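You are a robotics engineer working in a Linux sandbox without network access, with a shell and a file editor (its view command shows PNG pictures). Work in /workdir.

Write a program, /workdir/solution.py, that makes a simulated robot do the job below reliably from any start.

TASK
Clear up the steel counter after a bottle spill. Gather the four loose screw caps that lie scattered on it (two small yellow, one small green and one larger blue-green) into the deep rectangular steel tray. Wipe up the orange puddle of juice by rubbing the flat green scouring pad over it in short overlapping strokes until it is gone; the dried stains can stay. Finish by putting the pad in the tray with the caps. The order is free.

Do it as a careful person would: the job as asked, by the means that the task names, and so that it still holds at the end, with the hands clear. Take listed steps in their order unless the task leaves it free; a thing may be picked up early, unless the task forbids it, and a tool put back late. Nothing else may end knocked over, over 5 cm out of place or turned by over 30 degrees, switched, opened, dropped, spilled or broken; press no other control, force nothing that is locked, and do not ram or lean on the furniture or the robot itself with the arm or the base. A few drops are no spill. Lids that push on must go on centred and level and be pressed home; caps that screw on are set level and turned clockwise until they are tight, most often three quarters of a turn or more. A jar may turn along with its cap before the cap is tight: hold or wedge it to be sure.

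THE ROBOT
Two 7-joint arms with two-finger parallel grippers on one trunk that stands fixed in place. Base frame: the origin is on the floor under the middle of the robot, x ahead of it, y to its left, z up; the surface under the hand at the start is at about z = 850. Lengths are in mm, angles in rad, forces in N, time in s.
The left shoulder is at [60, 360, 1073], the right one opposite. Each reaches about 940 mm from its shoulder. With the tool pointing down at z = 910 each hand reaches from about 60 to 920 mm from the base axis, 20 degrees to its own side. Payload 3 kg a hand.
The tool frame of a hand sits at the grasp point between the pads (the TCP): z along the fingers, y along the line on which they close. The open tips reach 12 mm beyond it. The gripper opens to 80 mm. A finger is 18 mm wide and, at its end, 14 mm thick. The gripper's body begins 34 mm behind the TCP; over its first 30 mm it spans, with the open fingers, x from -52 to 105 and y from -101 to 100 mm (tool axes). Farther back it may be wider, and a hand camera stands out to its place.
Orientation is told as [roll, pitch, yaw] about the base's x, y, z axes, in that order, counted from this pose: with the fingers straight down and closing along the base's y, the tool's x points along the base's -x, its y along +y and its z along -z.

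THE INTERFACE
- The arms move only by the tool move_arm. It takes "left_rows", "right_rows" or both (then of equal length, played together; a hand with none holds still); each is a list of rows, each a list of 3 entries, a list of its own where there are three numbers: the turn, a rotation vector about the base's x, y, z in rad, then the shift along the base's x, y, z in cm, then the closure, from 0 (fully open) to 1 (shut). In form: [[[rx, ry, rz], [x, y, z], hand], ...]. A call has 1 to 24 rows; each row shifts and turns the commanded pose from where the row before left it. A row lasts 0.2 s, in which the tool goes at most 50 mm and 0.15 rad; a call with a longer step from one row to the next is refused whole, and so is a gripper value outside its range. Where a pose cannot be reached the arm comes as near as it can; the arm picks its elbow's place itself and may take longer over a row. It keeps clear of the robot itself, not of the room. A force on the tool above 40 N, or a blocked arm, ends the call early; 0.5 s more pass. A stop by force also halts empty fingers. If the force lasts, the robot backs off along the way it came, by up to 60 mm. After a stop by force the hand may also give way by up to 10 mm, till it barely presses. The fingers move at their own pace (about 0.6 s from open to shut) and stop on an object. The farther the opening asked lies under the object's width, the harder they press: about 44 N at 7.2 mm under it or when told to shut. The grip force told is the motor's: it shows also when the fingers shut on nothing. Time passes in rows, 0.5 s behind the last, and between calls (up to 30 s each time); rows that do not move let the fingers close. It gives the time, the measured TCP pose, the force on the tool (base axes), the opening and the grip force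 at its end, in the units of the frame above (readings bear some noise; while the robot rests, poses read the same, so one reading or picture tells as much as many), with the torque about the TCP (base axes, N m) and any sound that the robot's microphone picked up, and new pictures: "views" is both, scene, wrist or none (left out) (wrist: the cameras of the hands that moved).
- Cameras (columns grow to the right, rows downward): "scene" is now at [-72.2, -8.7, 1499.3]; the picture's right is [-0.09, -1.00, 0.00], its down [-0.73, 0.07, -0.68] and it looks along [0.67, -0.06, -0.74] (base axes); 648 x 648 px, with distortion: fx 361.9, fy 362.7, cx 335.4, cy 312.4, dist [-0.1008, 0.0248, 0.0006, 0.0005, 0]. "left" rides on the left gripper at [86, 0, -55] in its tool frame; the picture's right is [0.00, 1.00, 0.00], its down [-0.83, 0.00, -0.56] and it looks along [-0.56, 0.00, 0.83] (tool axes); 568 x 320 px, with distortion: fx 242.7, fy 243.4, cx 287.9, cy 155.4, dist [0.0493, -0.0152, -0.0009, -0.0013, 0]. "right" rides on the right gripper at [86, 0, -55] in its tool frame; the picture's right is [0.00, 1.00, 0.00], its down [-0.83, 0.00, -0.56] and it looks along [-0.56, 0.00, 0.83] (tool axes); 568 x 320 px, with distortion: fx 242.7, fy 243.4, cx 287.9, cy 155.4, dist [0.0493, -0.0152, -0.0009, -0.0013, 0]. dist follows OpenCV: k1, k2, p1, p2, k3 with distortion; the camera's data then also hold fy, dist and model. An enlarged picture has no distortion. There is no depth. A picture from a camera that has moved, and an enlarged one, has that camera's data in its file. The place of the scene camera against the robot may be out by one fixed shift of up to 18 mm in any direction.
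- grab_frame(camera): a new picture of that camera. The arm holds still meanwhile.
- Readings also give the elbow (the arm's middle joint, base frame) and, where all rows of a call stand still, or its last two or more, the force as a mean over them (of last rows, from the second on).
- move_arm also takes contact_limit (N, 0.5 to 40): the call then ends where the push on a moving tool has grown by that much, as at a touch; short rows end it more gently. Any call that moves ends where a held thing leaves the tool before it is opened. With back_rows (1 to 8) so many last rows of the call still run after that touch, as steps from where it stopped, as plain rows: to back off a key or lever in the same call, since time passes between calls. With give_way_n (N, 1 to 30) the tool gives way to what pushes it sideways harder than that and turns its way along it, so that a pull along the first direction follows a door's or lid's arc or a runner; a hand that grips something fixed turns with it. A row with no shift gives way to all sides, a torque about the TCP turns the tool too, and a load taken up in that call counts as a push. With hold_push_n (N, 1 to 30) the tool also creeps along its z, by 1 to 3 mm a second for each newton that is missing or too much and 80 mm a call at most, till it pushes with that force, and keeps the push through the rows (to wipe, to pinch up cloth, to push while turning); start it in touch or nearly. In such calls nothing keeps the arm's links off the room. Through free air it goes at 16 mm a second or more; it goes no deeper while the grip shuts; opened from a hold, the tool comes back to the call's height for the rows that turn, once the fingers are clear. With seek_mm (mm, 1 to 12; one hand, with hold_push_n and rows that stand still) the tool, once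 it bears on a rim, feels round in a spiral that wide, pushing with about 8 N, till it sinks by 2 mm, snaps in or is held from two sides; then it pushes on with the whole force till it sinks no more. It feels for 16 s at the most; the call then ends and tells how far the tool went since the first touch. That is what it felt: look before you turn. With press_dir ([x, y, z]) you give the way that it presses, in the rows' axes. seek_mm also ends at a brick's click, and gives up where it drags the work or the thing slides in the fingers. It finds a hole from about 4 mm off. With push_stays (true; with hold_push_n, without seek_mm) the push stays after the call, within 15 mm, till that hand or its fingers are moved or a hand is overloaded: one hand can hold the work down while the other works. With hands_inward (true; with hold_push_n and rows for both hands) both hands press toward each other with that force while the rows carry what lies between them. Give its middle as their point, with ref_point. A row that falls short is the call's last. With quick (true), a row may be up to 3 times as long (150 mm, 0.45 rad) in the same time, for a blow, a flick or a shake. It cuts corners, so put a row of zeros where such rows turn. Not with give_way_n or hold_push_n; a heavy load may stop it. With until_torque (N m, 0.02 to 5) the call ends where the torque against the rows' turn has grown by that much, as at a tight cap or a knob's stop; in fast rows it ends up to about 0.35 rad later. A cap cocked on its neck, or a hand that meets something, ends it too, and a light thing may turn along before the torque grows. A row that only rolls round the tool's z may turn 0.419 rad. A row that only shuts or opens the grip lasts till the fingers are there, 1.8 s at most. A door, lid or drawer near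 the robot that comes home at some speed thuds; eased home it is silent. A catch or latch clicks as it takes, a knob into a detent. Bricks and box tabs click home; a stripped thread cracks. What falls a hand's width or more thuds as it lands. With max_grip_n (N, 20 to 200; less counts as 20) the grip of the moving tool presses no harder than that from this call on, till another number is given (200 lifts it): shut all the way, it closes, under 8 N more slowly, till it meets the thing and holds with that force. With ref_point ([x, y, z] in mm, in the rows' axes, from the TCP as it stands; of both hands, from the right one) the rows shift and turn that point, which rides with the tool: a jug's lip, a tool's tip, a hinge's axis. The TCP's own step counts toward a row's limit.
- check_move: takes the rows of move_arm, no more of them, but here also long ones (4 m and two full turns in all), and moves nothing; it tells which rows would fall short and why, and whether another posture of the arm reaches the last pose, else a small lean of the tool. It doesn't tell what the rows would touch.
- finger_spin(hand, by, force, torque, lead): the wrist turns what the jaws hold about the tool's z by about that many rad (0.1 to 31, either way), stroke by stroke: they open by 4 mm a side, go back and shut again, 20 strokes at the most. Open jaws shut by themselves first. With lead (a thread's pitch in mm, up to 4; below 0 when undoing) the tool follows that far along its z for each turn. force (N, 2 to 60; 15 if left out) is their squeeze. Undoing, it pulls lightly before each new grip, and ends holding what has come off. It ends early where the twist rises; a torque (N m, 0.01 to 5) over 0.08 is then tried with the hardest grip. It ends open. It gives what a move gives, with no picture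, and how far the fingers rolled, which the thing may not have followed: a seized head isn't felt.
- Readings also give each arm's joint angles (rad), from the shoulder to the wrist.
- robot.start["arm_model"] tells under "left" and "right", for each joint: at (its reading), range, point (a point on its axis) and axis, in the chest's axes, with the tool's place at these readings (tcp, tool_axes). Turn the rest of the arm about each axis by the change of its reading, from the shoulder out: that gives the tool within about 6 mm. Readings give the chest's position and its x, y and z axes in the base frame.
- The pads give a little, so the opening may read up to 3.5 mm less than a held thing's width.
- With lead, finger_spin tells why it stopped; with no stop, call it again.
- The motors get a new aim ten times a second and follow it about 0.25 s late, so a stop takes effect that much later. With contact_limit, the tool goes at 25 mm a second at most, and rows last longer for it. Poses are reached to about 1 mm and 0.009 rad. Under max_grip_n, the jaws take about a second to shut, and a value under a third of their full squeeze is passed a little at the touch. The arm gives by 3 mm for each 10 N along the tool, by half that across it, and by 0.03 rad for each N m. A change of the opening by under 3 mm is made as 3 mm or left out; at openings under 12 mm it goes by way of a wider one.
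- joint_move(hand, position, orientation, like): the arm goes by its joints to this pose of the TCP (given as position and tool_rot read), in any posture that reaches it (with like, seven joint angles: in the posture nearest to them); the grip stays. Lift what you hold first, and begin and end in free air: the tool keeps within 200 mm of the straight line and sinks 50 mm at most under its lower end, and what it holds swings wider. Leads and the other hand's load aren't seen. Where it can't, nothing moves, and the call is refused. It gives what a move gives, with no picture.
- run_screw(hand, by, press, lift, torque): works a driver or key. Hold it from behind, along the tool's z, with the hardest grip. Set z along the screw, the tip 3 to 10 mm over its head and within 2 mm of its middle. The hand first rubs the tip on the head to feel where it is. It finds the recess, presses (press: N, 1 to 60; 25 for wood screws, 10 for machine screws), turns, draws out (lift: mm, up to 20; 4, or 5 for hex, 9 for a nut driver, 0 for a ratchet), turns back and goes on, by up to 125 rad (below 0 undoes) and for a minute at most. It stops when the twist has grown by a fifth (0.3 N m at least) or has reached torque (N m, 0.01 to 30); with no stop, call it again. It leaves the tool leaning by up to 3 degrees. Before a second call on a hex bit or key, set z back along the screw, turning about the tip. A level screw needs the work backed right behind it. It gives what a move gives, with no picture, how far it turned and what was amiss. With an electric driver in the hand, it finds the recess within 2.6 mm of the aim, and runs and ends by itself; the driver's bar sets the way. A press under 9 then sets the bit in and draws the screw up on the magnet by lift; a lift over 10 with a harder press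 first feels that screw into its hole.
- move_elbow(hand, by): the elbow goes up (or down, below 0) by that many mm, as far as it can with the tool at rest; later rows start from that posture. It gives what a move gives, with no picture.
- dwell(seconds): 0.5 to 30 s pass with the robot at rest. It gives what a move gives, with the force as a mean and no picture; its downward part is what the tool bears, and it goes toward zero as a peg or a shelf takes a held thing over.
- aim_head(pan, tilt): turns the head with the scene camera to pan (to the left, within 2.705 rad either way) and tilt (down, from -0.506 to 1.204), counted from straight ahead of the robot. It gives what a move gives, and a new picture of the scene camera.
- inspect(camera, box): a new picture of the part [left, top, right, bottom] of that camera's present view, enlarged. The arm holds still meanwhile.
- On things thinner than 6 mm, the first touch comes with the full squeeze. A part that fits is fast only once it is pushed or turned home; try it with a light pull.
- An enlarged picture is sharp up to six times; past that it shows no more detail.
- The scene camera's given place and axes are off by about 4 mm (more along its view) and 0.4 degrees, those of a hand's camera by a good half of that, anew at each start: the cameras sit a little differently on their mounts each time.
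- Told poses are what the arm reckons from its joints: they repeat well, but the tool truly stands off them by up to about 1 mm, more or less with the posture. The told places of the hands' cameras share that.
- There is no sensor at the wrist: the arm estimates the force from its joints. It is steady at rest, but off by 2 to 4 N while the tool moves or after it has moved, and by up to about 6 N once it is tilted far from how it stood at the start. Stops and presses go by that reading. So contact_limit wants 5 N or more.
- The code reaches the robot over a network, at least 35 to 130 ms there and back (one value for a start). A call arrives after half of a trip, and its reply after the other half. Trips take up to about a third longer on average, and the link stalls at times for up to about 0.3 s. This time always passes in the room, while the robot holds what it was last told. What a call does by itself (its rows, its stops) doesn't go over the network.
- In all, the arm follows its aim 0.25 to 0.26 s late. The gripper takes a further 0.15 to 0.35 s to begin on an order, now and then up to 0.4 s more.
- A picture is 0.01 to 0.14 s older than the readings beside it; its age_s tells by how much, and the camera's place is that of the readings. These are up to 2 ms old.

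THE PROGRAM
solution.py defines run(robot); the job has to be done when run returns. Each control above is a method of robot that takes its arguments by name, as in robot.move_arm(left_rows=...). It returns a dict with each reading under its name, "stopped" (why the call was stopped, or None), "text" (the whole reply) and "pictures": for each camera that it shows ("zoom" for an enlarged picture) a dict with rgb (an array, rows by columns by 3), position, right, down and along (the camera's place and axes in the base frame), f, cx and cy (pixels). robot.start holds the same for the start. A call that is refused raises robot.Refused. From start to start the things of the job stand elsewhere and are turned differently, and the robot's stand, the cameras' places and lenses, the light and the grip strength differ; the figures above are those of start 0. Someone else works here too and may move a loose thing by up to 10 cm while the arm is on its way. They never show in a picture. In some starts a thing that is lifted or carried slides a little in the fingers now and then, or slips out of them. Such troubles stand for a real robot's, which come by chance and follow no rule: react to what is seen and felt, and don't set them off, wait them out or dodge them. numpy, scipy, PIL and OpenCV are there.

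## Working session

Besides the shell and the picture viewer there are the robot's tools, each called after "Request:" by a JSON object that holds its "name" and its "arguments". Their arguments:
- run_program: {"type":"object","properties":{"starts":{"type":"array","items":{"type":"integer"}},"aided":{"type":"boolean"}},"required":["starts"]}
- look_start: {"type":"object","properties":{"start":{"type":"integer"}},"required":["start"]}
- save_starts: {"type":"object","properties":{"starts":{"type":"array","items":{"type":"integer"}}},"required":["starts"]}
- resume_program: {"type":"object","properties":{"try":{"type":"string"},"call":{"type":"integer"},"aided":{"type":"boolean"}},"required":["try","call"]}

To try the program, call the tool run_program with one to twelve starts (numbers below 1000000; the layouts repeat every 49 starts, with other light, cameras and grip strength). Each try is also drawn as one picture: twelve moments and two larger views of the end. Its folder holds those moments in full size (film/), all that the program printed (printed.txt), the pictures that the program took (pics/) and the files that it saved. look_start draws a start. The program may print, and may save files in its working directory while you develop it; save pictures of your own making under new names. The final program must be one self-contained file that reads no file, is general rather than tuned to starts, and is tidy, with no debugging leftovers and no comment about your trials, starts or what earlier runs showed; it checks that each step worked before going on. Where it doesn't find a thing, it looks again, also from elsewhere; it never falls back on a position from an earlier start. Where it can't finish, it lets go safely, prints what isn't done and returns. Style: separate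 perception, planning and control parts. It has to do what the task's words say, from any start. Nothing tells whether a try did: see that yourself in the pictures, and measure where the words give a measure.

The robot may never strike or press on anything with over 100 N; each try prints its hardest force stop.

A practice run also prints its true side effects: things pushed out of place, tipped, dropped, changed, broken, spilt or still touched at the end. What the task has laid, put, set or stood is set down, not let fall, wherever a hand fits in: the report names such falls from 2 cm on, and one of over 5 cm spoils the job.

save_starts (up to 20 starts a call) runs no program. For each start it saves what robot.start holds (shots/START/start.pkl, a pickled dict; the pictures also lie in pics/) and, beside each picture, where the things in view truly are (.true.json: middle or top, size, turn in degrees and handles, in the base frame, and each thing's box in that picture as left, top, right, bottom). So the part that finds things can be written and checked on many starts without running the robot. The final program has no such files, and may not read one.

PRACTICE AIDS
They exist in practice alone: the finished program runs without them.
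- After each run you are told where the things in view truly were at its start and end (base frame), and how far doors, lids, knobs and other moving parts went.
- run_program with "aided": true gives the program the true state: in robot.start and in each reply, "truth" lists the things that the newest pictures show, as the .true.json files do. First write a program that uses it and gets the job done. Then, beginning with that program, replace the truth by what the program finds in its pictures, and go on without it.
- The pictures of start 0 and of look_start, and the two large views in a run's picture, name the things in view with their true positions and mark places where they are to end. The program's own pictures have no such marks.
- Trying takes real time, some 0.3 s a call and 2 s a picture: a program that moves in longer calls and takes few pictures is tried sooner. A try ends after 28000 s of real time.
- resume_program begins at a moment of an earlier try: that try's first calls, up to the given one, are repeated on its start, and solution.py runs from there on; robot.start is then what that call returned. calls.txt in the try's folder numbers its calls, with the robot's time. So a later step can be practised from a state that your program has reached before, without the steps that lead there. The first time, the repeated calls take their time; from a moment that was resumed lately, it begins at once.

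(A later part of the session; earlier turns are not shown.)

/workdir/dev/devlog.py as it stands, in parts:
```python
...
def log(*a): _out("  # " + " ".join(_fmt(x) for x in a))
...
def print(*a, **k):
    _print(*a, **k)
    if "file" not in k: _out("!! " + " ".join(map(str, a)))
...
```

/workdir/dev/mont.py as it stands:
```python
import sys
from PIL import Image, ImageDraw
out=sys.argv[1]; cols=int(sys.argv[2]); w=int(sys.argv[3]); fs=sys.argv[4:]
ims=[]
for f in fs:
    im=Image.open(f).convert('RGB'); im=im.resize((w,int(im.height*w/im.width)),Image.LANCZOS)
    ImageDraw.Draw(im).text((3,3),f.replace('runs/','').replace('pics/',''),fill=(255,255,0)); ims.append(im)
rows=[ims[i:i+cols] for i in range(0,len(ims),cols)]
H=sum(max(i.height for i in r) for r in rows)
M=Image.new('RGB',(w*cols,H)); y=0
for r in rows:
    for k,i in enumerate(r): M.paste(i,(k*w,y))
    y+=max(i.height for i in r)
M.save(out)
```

View /tmp/m1.png

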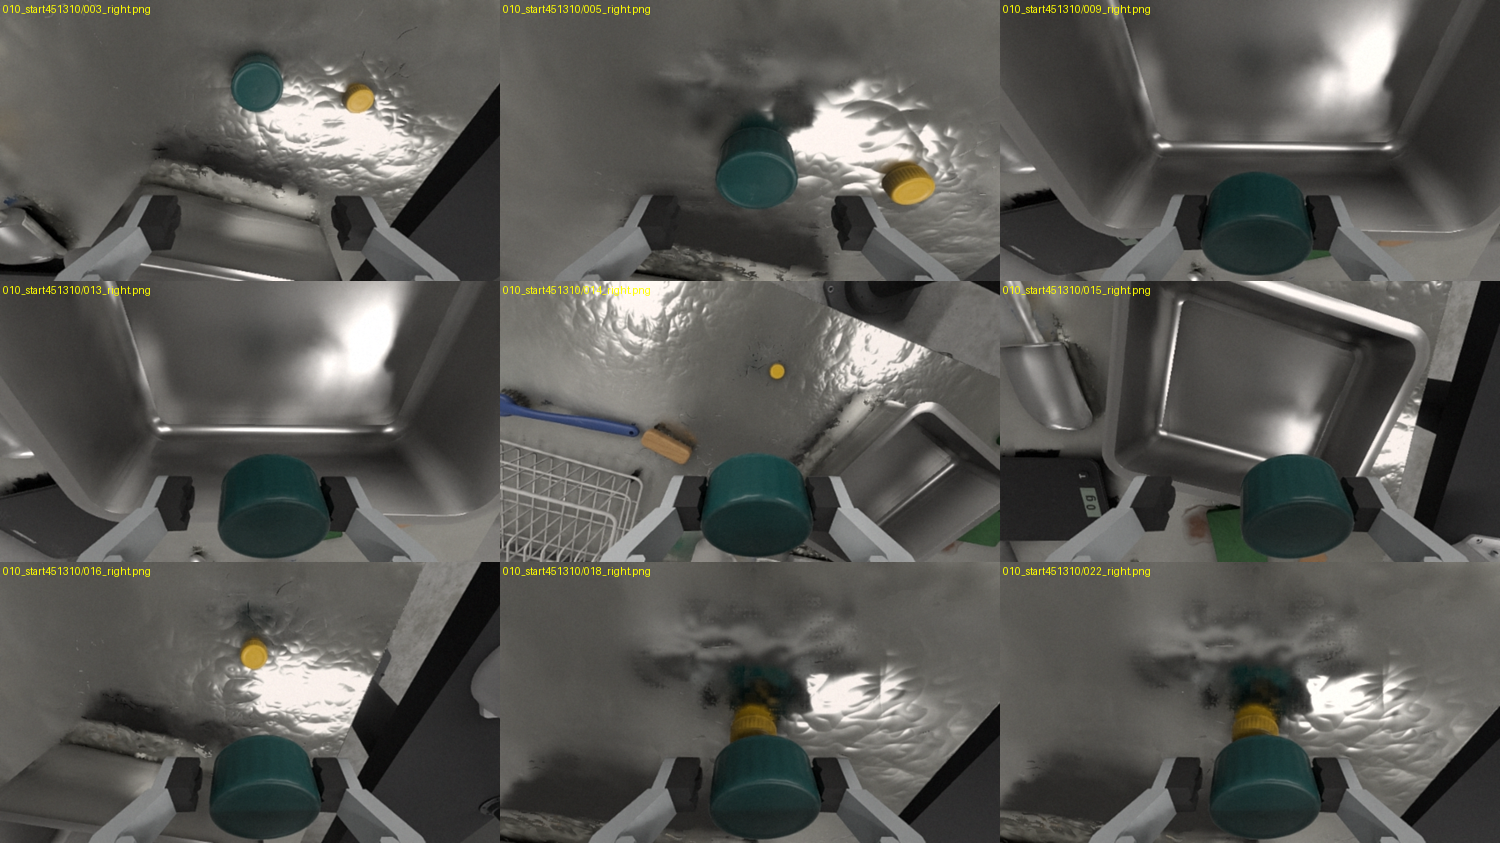

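```bash
cd /workdir; for s in 77779 104583; do echo == $s; grep -v "tray fit" runs/010_start$s/log.txt | sed -n 8,24p | cut -c1-200; ls runs/010_start$s/pics | grep png | head -24 | tr '\n' ' '; echo; done
```

```text
== 77779
[25] t=16.0 r Pose[ 495.  -410.2  898.1]y93l-0 F=[ 0.9 -1.4  0.6] w=73.7 g=0.0 cont8.0 
  # near teal[ 494.6 -411.1]0.91x1
[28] t=18.6 r Pose[ 494.8 -410.1  863.7]y93l-0 F=[ 0.  -0.4  1.7] w=73.7 g=0.0 cont8.0 
[30] t=20.6 r Pose[ 494.9 -410.   863.7]y93l-0 F=[ 0.1 -0.4  1.7] w=47.2 g=23.5 max_25.0 
  # rest Pose[ 563.5 -128.8  865. ]y93l0 15.40 466.14
[38] t=23.8 r Pose[ 563.6 -127.7  995.2]y93l0 F=[ 0.3 -1.4 -0.1] w=47.2 g=23.7  
[50] t=30.5 r Pose[ 564.  -130.2  867.5]y93l0 F=[ 2.2 -1.4  0.1] w=46.8 g=22.9 cont8.0 stopped in row 21 (right hand): the force on the tool changed by as much as was asked; the commanded pose now lie
[53] t=31.8 r Pose[ 564.1 -130.2  867.5]y93l0 F=[ 2.4 -1.3  0.2] w=60.8 g=0.1  
[56] t=33.6 r Pose[ 562.8 -128.9  994.6]y93l-0 F=[ 0.2  0.  -0.5] w=60.8 g=0.0  
  # placed []
!! Looking again: the teal cap is not where it was set down.
[62] t=36.3 l Pose[ 430.4  134.7 1180.1]y-20l-14 F=[ 0.2 -0.2  0.1] w=14.0 g=0.0  
[62] t=36.3 r Pose[ 430.7 -484.9 1179.6]y20l-14 F=[ 2.3 -0.5 -0.5] w=46.8 g=23.6  
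[68] t=39.2 r Pose[ 540.9 -174.5 1110.2]y90l-17 F=[ 3.1 -1.8 -1.7] w=80.0 g=0.1  
  # survey Tray[ 540.6 -175.4]2.6 stored [] loose [green[365.5  73.5]0.77x2 yellow[465.4  84.7]0.74x2 yellow[ 395.9 -402.1]0.77x2 green[287.4  78.2]0.69x1] Pad[658.  177.8]98.5/0.87 [503.5 229.1] [-9.
[74] t=41.6 r Pose[ 395.5 -402.2  993.7]y93l0 F=[1.9 1.  0.9] w=53.0 g=0.1  
  # hover yellow[ 395.1 -399.3]0.88x1 Pose[ 395.1 -399.3  863. ]y93l0 32.72
000_left.png 000_right.png 000_scene.png 001_left.png 001_right.png 001_scene.png 002_right.png 003_right.png 003_scene.png 005_right.png 009_right.png 009_scene.png 013_right.png 014_left.png 014_right.png 014_scene.png 015_right.png 016_right.png 016_scene.png 018_right.png 020_right.png 020_scene.png 022_right.png 029_left.png 
== 104583
[23] t=14.1 r Pose[ 567.4 -407.   899.7]y67l-0 F=[-0.2 -0.2  0.2] w=74.1 g=0.1 cont8.0 
  # near teal[ 566.6 -406.6]0.91x1
[26] t=16.9 r Pose[ 566.  -407.5  863.3]y67l0 F=[ 0.1 -0.2  0.7] w=74.1 g=0.1 cont8.0 
[30] t=19.6 r Pose[ 566.  -407.6  863.3]y67l0 F=[ 0.1 -0.2  0.6] w=46.8 g=21.5 max_25.0 
  # rest Pose[ 586.9 -108.2  865. ]y147l0 15.40 496.02
[39] t=23.7 r Pose[ 586.4 -107.3  995. ]y147l0 F=[-1.4 -0.2  0.9] w=46.8 g=21.5  
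[50] t=30.4 r Pose[ 586.8 -109.   867.2]y147l0 F=[ 0.3 -1.7  0.5] w=46.8 g=21.3 cont8.0 stopped in row 21 (right hand): the force on the tool changed by as much as was asked; the commanded pose now li
[52] t=31.8 r Pose[ 586.7 -109.   867.2]y147l0 F=[ 0.3 -1.6  0.2] w=60.8 g=0.0  
[55] t=33.7 r Pose[ 586.3 -108.4  994.8]y147l-0 F=[-0.4 -0.2  0.3] w=60.8 g=0.1  
  # placed []
!! Looking again: the teal cap is not where it was set down.
[61] t=38.6 l Pose[ 500.8  156.5 1180.5]y-20l-14 F=[ 0.6 -1.3 -0.3] w=13.6 g=0.1  
[61] t=38.6 r Pose[ 502.4 -462.8 1180.2]y20l-14 F=[-0.8 -0.5  0.6] w=13.9 g=0.1  
[65] t=42.3 r Pose[ 611.4 -154.3 1111. ]y90l-17 F=[ 0.2  0.4 -0.4] w=79.7 g=0.1  
  # survey Tray[ 611.2 -153.2]58.0 stored [teal[ 586.8 -104.5]0.77x1] loose [green[434.   73.5]0.72x2 yellow[535.3  84.2]0.71x3 yellow[ 467.4 -396. ]0.72x2 green[328.4  74.9]0.65x1] Pad[701.8 175.4]97
[70] t=45.6 r Pose[ 467.9 -394.8  994.3]y78l0 F=[-0.7 -1.   0.7] w=53.0 g=0.1  
  # hover yellow[ 466.  -396.7]0.84x1 Pose[ 466.  -396.7  863. ]y78l0 37.55
000_left.png 000_right.png 000_scene.png 001_left.png 001_right.png 001_scene.png 002_right.png 003_right.png 003_scene.png 005_right.png 010_right.png 010_scene.png 014_right.png 015_left.png 015_right.png 015_scene.png 016_right.png 017_right.png 017_scene.png 019_right.png 023_right.png 023_scene.png 027_right.png 030_left.png 
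```

```bash
cd /workdir; P=runs/010_start77779/pics; Q=runs/010_start104583/pics;  python3 dev/mont.py /tmp/m1.png 3 500 $P/009_right.png $P/013_right.png $P/015_right.png $Q/010_right.png $Q/014_right.png $Q/016_right.png $Q/023_right.png $Q/027_right.png 2>&1 | tail -1; grep -v "tray fit" runs/010_start104583/log.txt | grep -E "#|!!" | sed -n 7,40p | cut -c1-260
```

```text
  # survey Tray[ 611.2 -153.2]58.0 stored [teal[ 586.8 -104.5]0.77x1] loose [green[434.   73.5]0.72x2 yellow[535.3  84.2]0.71x3 yellow[ 467.4 -396. ]0.72x2 green[328.4  74.9]0.65x1] Pad[701.8 175.4]97.5/0.88 [551.2 226.2] [ -4.8 -10.7   0. ]
  # hover yellow[ 466.  -396.7]0.84x1 Pose[ 466.  -396.7  863. ]y78l0 37.55
  # near yellow[ 466.2 -396.1]0.89x1
  # rest Pose[ 662.6 -155.8  865. ]y-32l0 15.40 548.23
  # placed [yellow[ 663.5 -156.2]0.83x1]
  # hover green[433.   77.8]0.83x1 Pose[433.   77.8 863. ]y-72l0 38.47
  # near green[433.   80.1]0.89x1
  # rest Pose[ 610.6 -182.3  865.9]y-32l6 15.37 663.74
  # placed [green[ 612.4 -188.1]0.85x1]
  # hover yellow[532.5  87.2]0.83x1 Pose[532.5  87.2 863. ]y-52l0 15.59
  # near yellow[533.2  88.3]0.90x1
  # rest Pose[ 637.1 -139.9  865.9]y-32l6 15.37 654.16
  # placed []
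!! Looking again: the yellow cap is not where it was set down.
  # survey Tray[ 611.5 -153.1]57.5 stored [yellow[ 639.5 -133.5]0.68x1 green[ 611.2 -177.9]0.78x1 teal[ 587.  -104.7]0.76x1] loose [green[328.1  74.6]0.64x1] Pad[702.2 175.8]97.7/0.89 [551.8 226.1] [ -4.6 -10.7   0. ]
!! Looking again: a cap is not in sight.
  # survey Tray[ 611.3 -153.5]57.6 stored [yellow[ 639.4 -133.4]0.68x1 green[ 611.2 -177.8]0.78x1 teal[ 587.2 -104.6]0.76x1] loose [green[328.1  73.9]0.66x1] Pad[695.3 167.3]98.0/0.95 [544.5 216. ] [ -4.6 -11.5   0. ]
!! Looking again: a cap is not in sight.
  # survey Tray[ 611.8 -152. ]58.0 stored [yellow[ 639.6 -133.1]0.68x1 green[ 611.3 -177.5]0.75x1 teal[ 586.8 -104.4]0.76x1] loose [green[329.   76.1]0.66x1] Pad[702.6 176.4]97.4/0.88 [552.1 227.1] [-4.  -9.6  0. ]
!! Looking again: a cap is not in sight.
  # survey Tray[ 611.3 -153.5]57.8 stored [yellow[ 639.7 -133. ]0.69x1 green[ 611.  -177.4]0.77x1 teal[ 586.9 -104.5]0.77x1] loose [green[328.6  74.5]0.67x1] Pad[702.5 175.3]97.8/0.87 [551.8 225.7] [ -4.6 -11.1   0. ]
!! Looking again: a cap is not in sight.
  # survey Tray[ 612.4 -152.4]57.9 stored [yellow[ 639.7 -133.5]0.69x1 green[ 611.5 -177.8]0.78x1 teal[ 587.5 -104.8]0.77x1] loose [green[329.4  75.2]0.67x1] Pad[695.5 167.9]98.3/0.95 [544.4 216.5] [ -3.5 -10.1   0. ]
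!! Looking again: a cap is not in sight.
  # survey Tray[ 611.7 -152.4]58.0 stored [yellow[ 639.5 -133.5]0.68x1 green[ 611.  -178.3]0.78x1 teal[ 586.6 -105.1]0.77x1] loose [green[328.5  74.9]0.65x1] Pad[703.1 175.6]96.7/0.86 [551.7 226.1] [ -4.3 -10.6   0. ]
!! Looking again: a cap is not in sight.
  # survey Tray[ 611.6 -152.3]57.9 stored [yellow[ 639.4 -133.4]0.69x1 green[ 611.3 -178. ]0.77x1 teal[ 586.6 -104.7]0.77x1] loose [green[328.8  75. ]0.65x1] Pad[702.9 176.2]97.5/0.86 [552.  226.8] [ -4.4 -10.    0. ]
  # pad hover Pad[695.8 169. ]98.3/0.94 Pose[695.8 169.  871. ]y-82l0
  # pad near True
  # juice left 0 True
  # rest Pose[ 588.2 -161.3  868. ]y-212l0 21.70 654.18
  # pad placed Pad[ 584.1 -162.9]147.4/0.83
  # survey Tray[ 611.2 -153.4]57.9 stored [yellow[ 645.  -121.7]0.75x1 yellow[ 676.2 -146.9]0.73x1 green[ 611. -179.]0.77x1 teal[600.  -79.2]0.78x1] loose [green[328.4  74.3]0.65x1] Pad[ 585.8 -161.6]147.4/0.84 [552.  226.8] [ -4.6 -11.1   0. ]
  # juice left 0 True
```

View /tmp/m1.png

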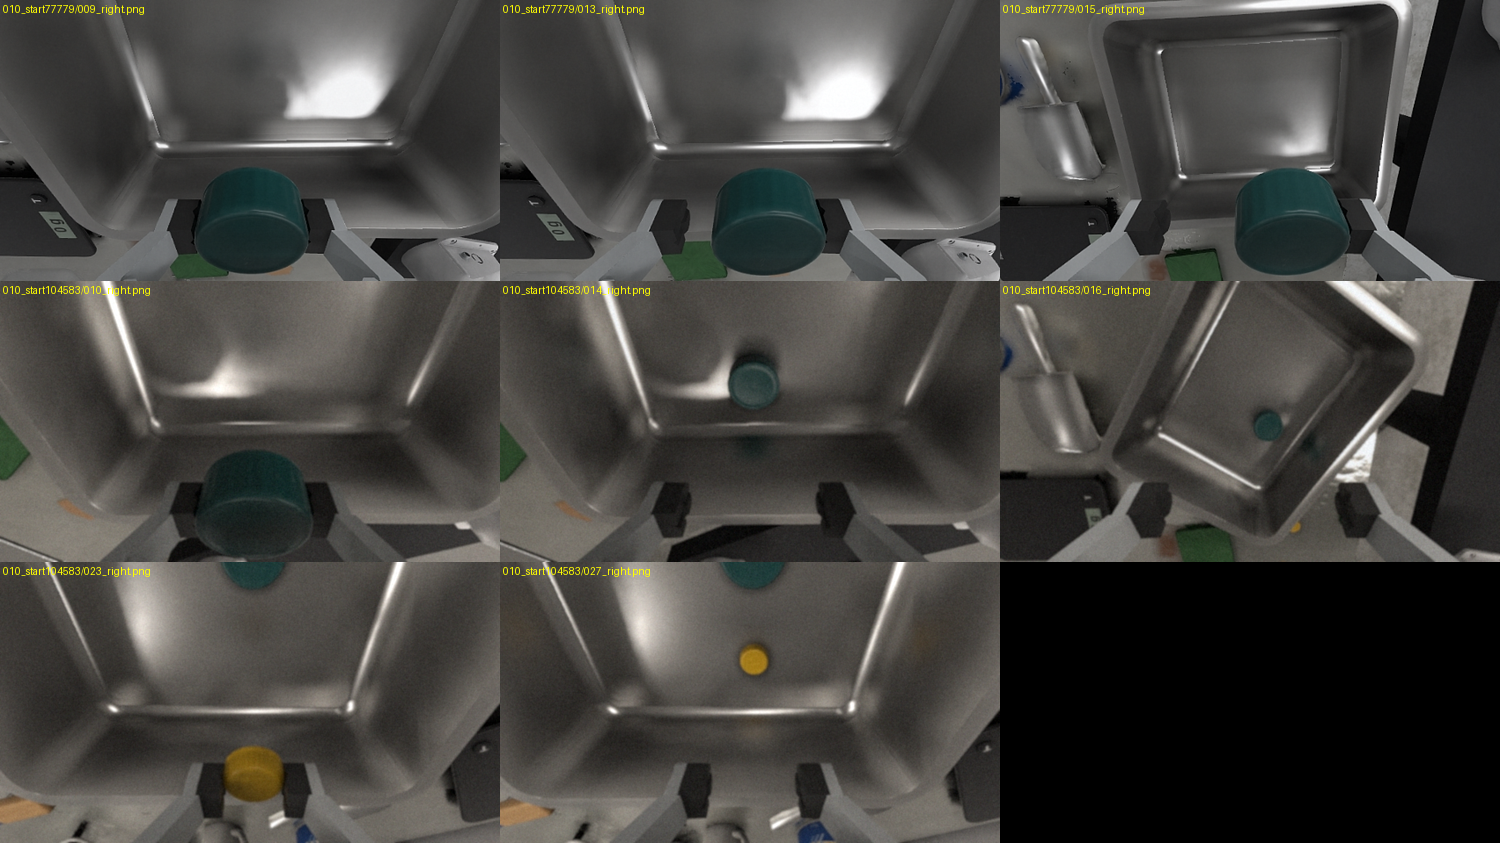

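```bash
cd /workdir; grep -v "tray fit" runs/010_start343068/log.txt | sed -n 4,50p | cut -c1-215; ls runs/010_start343068/pics | grep png | head -40 | tr '\n' ' '; ls runs/010_start104583/pics | grep png | sed -n 24,44p | tr '\n' ' '
```

```text
  # survey Tray[ 551.2 -216.1]175.1 stored [] loose [green[438.   80.2]0.73x3 yellow[539.2  91.6]0.73x3 yellow[ 467.3 -401.3]0.75x2 teal[ 562.5 -414.8]0.66x2 green[284.1  91.8]0.68x1 green[672.9  86.7]0.62x1] Pad[66
[16] t=8.6 r Pose[ 561.8 -431.3  994.7]y85l7 F=[-0.6  2.5  1. ] w=73.9 g=0.0  
  # hover teal[ 567.5 -410.5]0.88x1 Pose[ 567.5 -410.5  864. ]y85l7 17.14
[18] t=9.9 r Pose[ 565.8 -426.2  995.1]y85l7 F=[-1.1  0.   2.7] w=73.9 g=0.0  
[23] t=14.2 r Pose[ 567.4 -414.4  900.1]y85l7 F=[-0.5  2.2  3.8] w=73.9 g=0.1 cont8.0 
  # near teal[ 567.3 -411.3]0.91x1
[26] t=17.2 r Pose[ 568.  -411.1  863.7]y85l7 F=[-0.7  0.3  2.4] w=73.9 g=0.1 cont8.0 
[29] t=19.6 r Pose[ 567.8 -411.4  863.5]y85l7 F=[0.1 1.1 2.1] w=47.3 g=22.1 max_25.0 
  # rest Pose[ 579.9 -173.5  865. ]y85l0 15.40 464.42
[35] t=22.2 r Pose[ 572.4 -307.2  994.5]y85l3 F=[-0.3  0.4  1.6] w=29.4 g=0.1  stopped in row 9 (right hand): the held thing left the tool; the commanded pose is now the measured one
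!! Looking again: the right hand did not arrive (stopped in row 9 (right hand): the held thing left the tool; the commanded pose is now the measured one).
[36] t=23.7 r Pose[ 565.1 -429.2 1009.7]y85l7 F=[-0.5  1.2  1.3] w=0.0 g=15.7  
[43] t=30.4 r Pose[ 568.  -411.   865.4]y85l7 F=[-0.2  0.8  3.3] w=0.0 g=15.9 cont8.0 
[45] t=31.8 r Pose[ 568.1 -411.1  865.3]y85l7 F=[-0.2  0.7  3.1] w=14.0 g=0.1  
[48] t=35.2 r Pose[ 566.3 -428.4  995.5]y85l7 F=[-1.  -0.3  0.4] w=14.0 g=0.1  
[53] t=37.8 l Pose[ 441.2   93.9 1179.6]y-20l-14 F=[ 0.6  0.3 -0.6] w=14.3 g=0.1  
[53] t=37.8 r Pose[ 440.8 -526.2 1179.2]y20l-14 F=[-0.9 -0.1  1.7] w=14.0 g=0.0  
[57] t=40.9 r Pose[ 550.5 -210.9 1110.5]y90l-17 F=[-1.7 -1.   2.4] w=79.8 g=0.1  
  # survey Tray[ 550.4 -213.5]175.9 stored [] loose [green[438.2  79.4]0.74x3 yellow[539.6  90.5]0.72x4 yellow[ 467.1 -401. ]0.76x2 teal[ 599.7 -483.1]0.58x2 green[284.7  89.6]0.66x1] Pad[660.8 190.4]98.3/0.84 [503.
[62] t=43.5 r Pose[ 599.8 -483.4  995.4]y86l-0 F=[-0.1  0.5  1.4] w=73.9 g=0.0  
  # hover teal[ 599.8 -479.3]0.69x1 Pose[ 599.8 -479.3  863. ]y86l0 77.08
[63] t=44.6 r Pose[ 599.6 -479.1  994.2]y86l-0 F=[-0.4 -0.5  1.7] w=73.9 g=0.1  
[68] t=49.0 r Pose[ 599.8 -479.1  899.5]y86l-0 F=[-1.9  0.4  3.2] w=73.9 g=0.0 cont8.0 
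  # near teal[ 598.8 -480.6]0.82x1
[71] t=51.9 r Pose[ 599.7 -480.1  863. ]y86l0 F=[-1.4  0.3  2.7] w=73.9 g=0.1 cont8.0 
[73] t=54.0 r Pose[ 599.8 -480.   863. ]y86l0 F=[-1.5 -0.1  2.4] w=47.0 g=22.1 max_25.0 
  # rest Pose[ 578.5 -170.4  865. ]y86l0 15.40 464.15
[77] t=55.9 r Pose[ 599.2 -480.6  953.5]y86l0 F=[-1.5 -0.5  2.5] w=21.8 g=0.1  stopped in row 5 (right hand): the held thing left the tool; the commanded pose is now the measured one
!! Looking again: the right hand did not arrive (stopped in row 5 (right hand): the held thing left the tool; the commanded pose is now the measured one).
[79] t=57.3 r Pose[ 599.8 -479.6 1010.5]y86l0 F=[-0.3 -1.1  1. ] w=0.0 g=19.0  
[86] t=64.2 r Pose[ 600.2 -480.3  864.8]y86l-0 F=[-1.4 -0.4  6.2] w=0.0 g=19.8 cont8.0 
[88] t=65.6 r Pose[ 601.2 -480.9  866.7]y86l-0 F=[-0.6 -1.1 10.1] w=11.8 g=0.0  
[93] t=68.8 r Pose[ 599.3 -479.9  991.6]y86l-0 F=[-2.2  0.5 -0.2] w=11.8 g=0.0  
[98] t=71.4 l Pose[ 440.5   96.5 1180. ]y-20l-14 F=[0.7 1.  0.8] w=14.3 g=0.1  
[98] t=71.4 r Pose[ 440.5 -523.7 1179.6]y20l-14 F=[ 0.9 -0.3  1.4] w=11.8 g=0.1  
[104] t=74.5 r Pose[ 550.7 -213.1 1110.6]y90l-17 F=[-1.2 -1.9  2.2] w=14.8 g=0.1  
  # survey Tray[ 551.4 -213.9]174.8 stored [teal[ 591.1 -103.3]0.44x1] loose [green[438.   79.7]0.73x2 yellow[540.2  90.5]0.72x3 yellow[ 467.6 -401.4]0.75x2 teal[ 804.8 -390.3]0.37x1 green[285.7  88.8]0.66x1 teal[55
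[109] t=76.9 r Pose[ 466.4 -418.5  994.1]y85l7 F=[-0.1  2.2  1. ] w=15.1 g=0.1  
  # hover yellow[ 467.5 -399.7]0.86x1 Pose[ 467.5 -399.7  864. ]y85l7 17.61
[111] t=78.1 r Pose[ 466.  -415.3  994.9]y85l7 F=[-0.6  0.5  0.2] w=15.1 g=0.0  
[118] t=83.0 r Pose[ 467.3 -403.3  888.1]y84l7 F=[-0.5  1.5  1.1] w=15.4 g=0.0 cont8.0 
  # near yellow[ 464.6 -421.1]0.64x1
[122] t=84.8 r Pose[ 466.3 -415.2  995.5]y85l7 F=[ 0.7 -0.2  1.4] w=15.4 g=0.0  
  # hover yellow[ 467.5 -399.2]0.86x1 Pose[ 467.5 -399.2  864. ]y85l7 17.11
[124] t=86.0 r Pose[ 465.6 -415.6  994.4]y85l7 F=[-0.3 -1.   0.9] w=15.4 g=0.0  
[132] t=90.8 r Pose[ 466.8 -402.6  889.7]y85l7 F=[-0.4  1.2  1.1] w=15.4 g=0.0 cont8.0 
  # near yellow[ 464.6 -419.9]0.68x1
000_left.png 000_right.png 000_scene.png 001_left.png 001_right.png 001_scene.png 002_right.png 003_right.png 003_scene.png 005_right.png 010_right.png 010_scene.png 016_left.png 016_right.png 016_scene.png 017_right.png 018_right.png 018_scene.png 020_right.png 025_right.png 025_scene.png 031_left.png 031_right.png 031_scene.png 032_right.png 033_right.png 033_scene.png 035_right.png 037_right.png 037_scene.png 039_right.png 043_left.png 043_right.png 043_scene.png 044_right.png 047_left.png 047_scene.png 049_left.png 053_left.png 053_scene.png 030_left.png 030_scene.png 032_left.png 036_left.png 036_scene.png 040_left.png 041_left.png 041_scene.png 043_left.png 047_left.png 047_scene.png 051_left.png 052_left.png 052_right.png 052_scene.png 053_right.png 054_left.png 054_right.png 054_scene.png 056_right.png 057_left.png 
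```

```bash
cd /workdir; P=runs/010_start343068/pics; Q=runs/010_start104583/pics;  python3 dev/mont.py /tmp/m1.png 3 500 $P/005_right.png $P/010_right.png $P/018_right.png $P/020_right.png $P/025_right.png $P/031_right.png $P/032_right.png $P/035_right.png $Q/051_left.png 2>&1 | tail -1
```

```text
(no output)
```

View /tmp/m1.png

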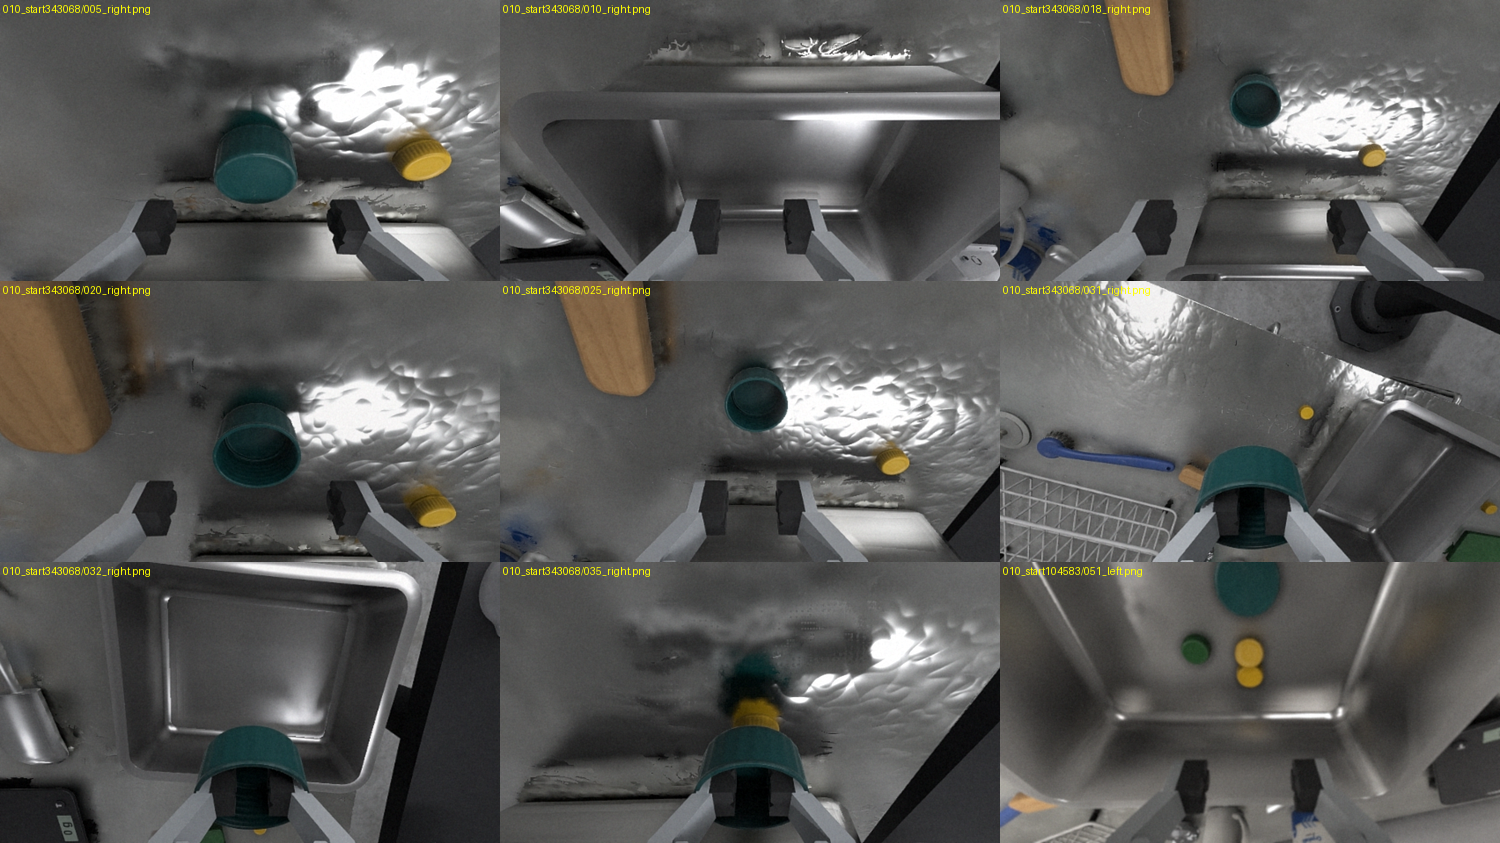

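```bash
cd /workdir; python3 - <<'E'
import glob,re
for d in sorted(glob.glob('runs/0*_start*')):
    try: L=open(d+'/log.txt').read().split('\n')
    except: continue
    for i,l in enumerate(L):
        m=re.search(r'\]y(-?\d+)l(-?\d+) F=.* w=(4\d\.\d) g=(\S+) max_25',l)
        if m:
            nxt=[x for x in L[i+1:i+12] if 'cont8' in x or 'cont' in x][:1]
            w2=re.search(r'(\d+\.?\d*)\]y.*w=(\S+)',nxt[0]).groups() if nxt else ''
            z=re.search(r'(\d+\.?\d*) ?\]y',l).group(1)
            print(d[5:],'yaw',m.group(1),'lean',m.group(2),'z',z,'w',m.group(3),'g',m.group(4),w2, 'STOP' if nxt and 'stopped' in nxt[0] else ''); break
E
grep -v "tray fit" runs/010_start77779/log.txt | grep -n -B8 -A3 "40 N\|above\|exceed" | cut -c1-200 | head -30; sed -n 1,16p runs/010_start451310/calls.txt | cut -c1-150
```

```text
008_start1 yaw 90 lean -0 z 863. w 46.5 g 25.1 ('892.5', '46.5') 
008_start11 yaw 98 lean 7 z 864.2 w 47.2 g 24.4 ('892.9', '47.2') 
008_start12 yaw 91 lean -0 z 862.7 w 46.7 g 22.7 ('892.9', '46.7') 
008_start2 yaw 88 lean 0 z 862.7 w 46.8 g 23.2 ('892.6', '46.6') 
008_start25 yaw 96 lean 7 z 864.3 w 47.2 g 23.7 ('892.3', '47.2') 
008_start27 yaw 92 lean 20 z 865.6 w 47.5 g 23.1 ('893.1', '47.5') 
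25-[76] t=42.8 r Pose[ 395.6 -399.3  995.3]y92l-0 F=[ 0.5 -0.6  0.4] w=53.0 g=0.1  
26-[84] t=47.7 r Pose[ 395.6 -400.   887.1]y93l-0 F=[ 0.6 -0.1  1.2] w=53.0 g=0.0 cont8.0 
27-  # near yellow[ 395. -416.]0.59x1
28-[89] t=49.5 r Pose[ 395.1 -399.1  995.7]y93l-0 F=[ 1.1 -1.3 -0.2] w=53.0 g=0.1  
29-  # hover yellow[ 395.  -399.4]0.88x1 Pose[ 395.  -399.4  863. ]y93l0 32.78
30-[91] t=50.6 r Pose[ 395.3 -399.1  994.3]y93l-0 F=[ 1.2 -2.   0.3] w=53.0 g=0.1  
31-[98] t=55.4 r Pose[ 395.2 -399.4  888.5]y92l-0 F=[ 1.4 -0.6  1.6] w=53.0 g=0.0 cont8.0 
32-  # near yellow[ 394.7 -415.8]0.62x1
33:[102] t=57.8 r Pose[ 395.3 -399.4  863.4]y93l-0 F=[0.7 0.3 0.2] w=53.0 g=0.1 cont8.0 stopped in row 8 (right hand): the force on the tool passed its limit at 40 N (the readings are from after the s
34-[105] t=59.7 r Pose[ 395.3 -399.3  863.4]y93l-0 F=[0.6 0.1 0.4] w=46.8 g=21.1 max_25.0 
35-!! Looking again: the right hand does not hold its load.
36-[107] t=61.1 r Pose[ 395.3 -399.3  863.4]y93l-0 F=[0.6 0.  0.2] w=60.8 g=0.0  
1 3.8 s move_arm
2 7.5 s move_arm
3 10.2 s move_arm
4 12.1 s move_arm
5 16.6 s move_arm
6 19.4 s move_arm
7 21.2 s move_arm
8 24.7 s move_arm
9 31.1 s move_arm
10 32.9 s move_arm
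11 34.7 s move_arm
12 37.5 s move_arm
13 40.3 s move_arm
14 42.9 s move_arm
15 44.0 s move_arm
16 49.0 s move_armTraceback (most recent call last):
  File "<stdin>", line 9, in <module>
AttributeError: 'NoneType' object has no attribute 'groups'
```

```bash
cd /workdir; python3 - <<'E'
import glob,re
for d in sorted(glob.glob('runs/0*_start*')):
    try: L=open(d+'/log.txt').read().split('\n')
    except: continue
    for i,l in enumerate(L):
        m=re.search(r'(\d+\.?\d*) *\]y(-?\d+)l(-?\d+) F=.* w=(4\d\.\d) g=(\S+) max_25',l)
        if m:
            rel=next((k for k in range(i+1,len(L)) if re.search(r'w=(5|6)\d',L[k])),None)
            r=re.search(r'(\d+\.?\d*) *\]y(-?\d+)l(-?\d+) F=(.*) w=(\S+)',L[rel-1])
            print(d[5:],'z,yaw,lean,w,g',*m.groups(),'|',*(r.groups() if r else ()), 'STOP' if 'stopped' in L[rel-1] else ''); break
E
python3 - <<'E'
from PIL import Image
ims=[Image.open(f'/workdir/runs/{p}').crop((200,170,450,320)).resize((750,450),Image.LANCZOS).point(lambda v:min(255,int(255*(v/255)**0.6))) for p in ('010_start451310/pics/009_right.png','010_start451310/pics/015_right.png','010_start451310/pics/005_right.png','010_start77779/pics/013_right.png')]
M=Image.new('RGB',(1500,900))
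for k,i in enumerate(ims): M.paste(i,(750*(k%2),450*(k//2)))
M.save('/tmp/m1.png')
E
```

```text
008_start1 z,yaw,lean,w,g 863. 90 -0 46.5 25.1 | 866.7 90 -0 [ 0.1 -1.   2.8] 46.5 
008_start11 z,yaw,lean,w,g 864.2 98 7 47.2 24.4 | 871.3 97 -0 [ 0.4 -0.7  1.4] 47.2 STOP
008_start12 z,yaw,lean,w,g 862.7 91 -0 46.7 22.7 | 866.4 91 -0 [-1.1 -0.1  3.4] 46.4 STOP
008_start2 z,yaw,lean,w,g 862.7 88 0 46.8 23.2 | 866.9 88 0 [-1.8 -0.6  1.7] 46.6 
008_start25 z,yaw,lean,w,g 864.3 96 7 47.2 23.7 | 871.2 96 0 [0.4 0.4 2.2] 47.2 STOP
008_start27 z,yaw,lean,w,g 865.6 92 20 47.5 23.1 | 877.1 3 0 [1.6 1.2 2. ] 47.5 STOP
008_start29 z,yaw,lean,w,g 865.5 93 14 47.6 23.1 | 873.9 93 0 [0.7 1.1 0.7] 47.6 STOP
008_start3 z,yaw,lean,w,g 863.1 88 -0 46.8 23.8 | 867. 88 -0 [-1.6 -2.1  5.2] 46.8 
008_start4 z,yaw,lean,w,g 863. 90 0 46.8 22.0 | 866.3 80 0 [ 1.5 -0.7  2.4] 46.8 
008_start7 z,yaw,lean,w,g 862.9 69 0 47.0 21.5 | 866.9 59 0 [ 0.2 -1.2  1. ] 47.0 STOP
009_start1042 z,yaw,lean,w,g 863. 90 0 46.4 25.3 | 867. 90 -0 [-0.5  1.3  3.4] 46.4 
009_start2021 z,yaw,lean,w,g 862.4 91 0 46.5 22.9 | 866. 90 -0 [-2.6 -0.7  4.3] 46.5 
009_start3061 z,yaw,lean,w,g 862.6 93 -0 46.8 20.8 | 867.2 13 -0 [-0.2 -1.3 -1.4] 46.8 STOP
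009_start492 z,yaw,lean,w,g 863.8 88 -0 46.6 23.0 | 867.3 88 -0 [-0.6 -0.3  2.1] 46.6 STOP
009_start4979 z,yaw,lean,w,g 863.6 95 -0 47.1 25.5 | 867.6 95 -0 [-1.  -0.7  4.2] 47.1 
009_start545 z,yaw,lean,w,g 862.4 84 -0 47.4 24.9 | 866.5 83 0 [-0.6 -0.3  3.8] 47.4 
009_start597 z,yaw,lean,w,g 862.5 84 -0 47.3 22.0 | 866.7 -6 0 [-1.9  0.2  6. ] 47.3 
009_start9825 z,yaw,lean,w,g 863.8 97 7 47.3 21.5 | 870. 97 -0 [-0.8  0.5  0.5] 47.3 STOP
010_start104583 z,yaw,lean,w,g 863.3 67 0 46.8 21.5 | 867.2 147 0 [ 0.3 -1.7  0.5] 46.8 STOP
010_start12309 z,yaw,lean,w,g 863.2 92 0 46.7 24.8 | 867.2 92 0 [ 0.7 -1.   0.3] 46.7 STOP
010_start220028 z,yaw,lean,w,g 863.4 95 -0 47.2 20.5 | 866.7 94 -0 [ 0.6 -1.7  1.2] 47.2 
010_start30394 z,yaw,lean,w,g 863.2 88 -0 46.8 23.8 | 867.3 88 0 [0.  0.1 1.7] 46.8 
010_start343068 z,yaw,lean,w,g 863.5 85 7 47.3 22.1 | 1179.6 20 -14 [1.2 0.3 1.9] 15.1 
010_start451310 z,yaw,lean,w,g 863.1 94 0 46.5 25.3 | 866.8 74 -0 [-0.6 -0.4  3.8] 46.5 
010_start58717 z,yaw,lean,w,g 865.3 85 14 47.3 23.2 | 874.5 166 -0 [-0.3  0.6 -0.2] 47.3 STOP
010_start600026 z,yaw,lean,w,g 862.3 93 0 46.8 22.6 | 866.2 92 -0 [ 0.2 -0.9  0.5] 46.8 
010_start7015 z,yaw,lean,w,g 862.5 87 -0 46.8 20.2 | 866.3 68 -0 [0.7 1.  0.5] 46.8 
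010_start731004 z,yaw,lean,w,g 863.2 100 -0 47.7 22.4 | 867.3 99 0 [0.8 0.2 0.1] 47.7 STOP
010_start77779 z,yaw,lean,w,g 863.7 93 -0 47.2 23.5 | 867.5 93 0 [ 2.2 -1.4  0.1] 46.8 STOP
010_start888884 z,yaw,lean,w,g 862.6 91 -0 46.6 22.5 | 866.6 91 -0 [ 0.   1.1 -0.1] 46.6 STOP
```

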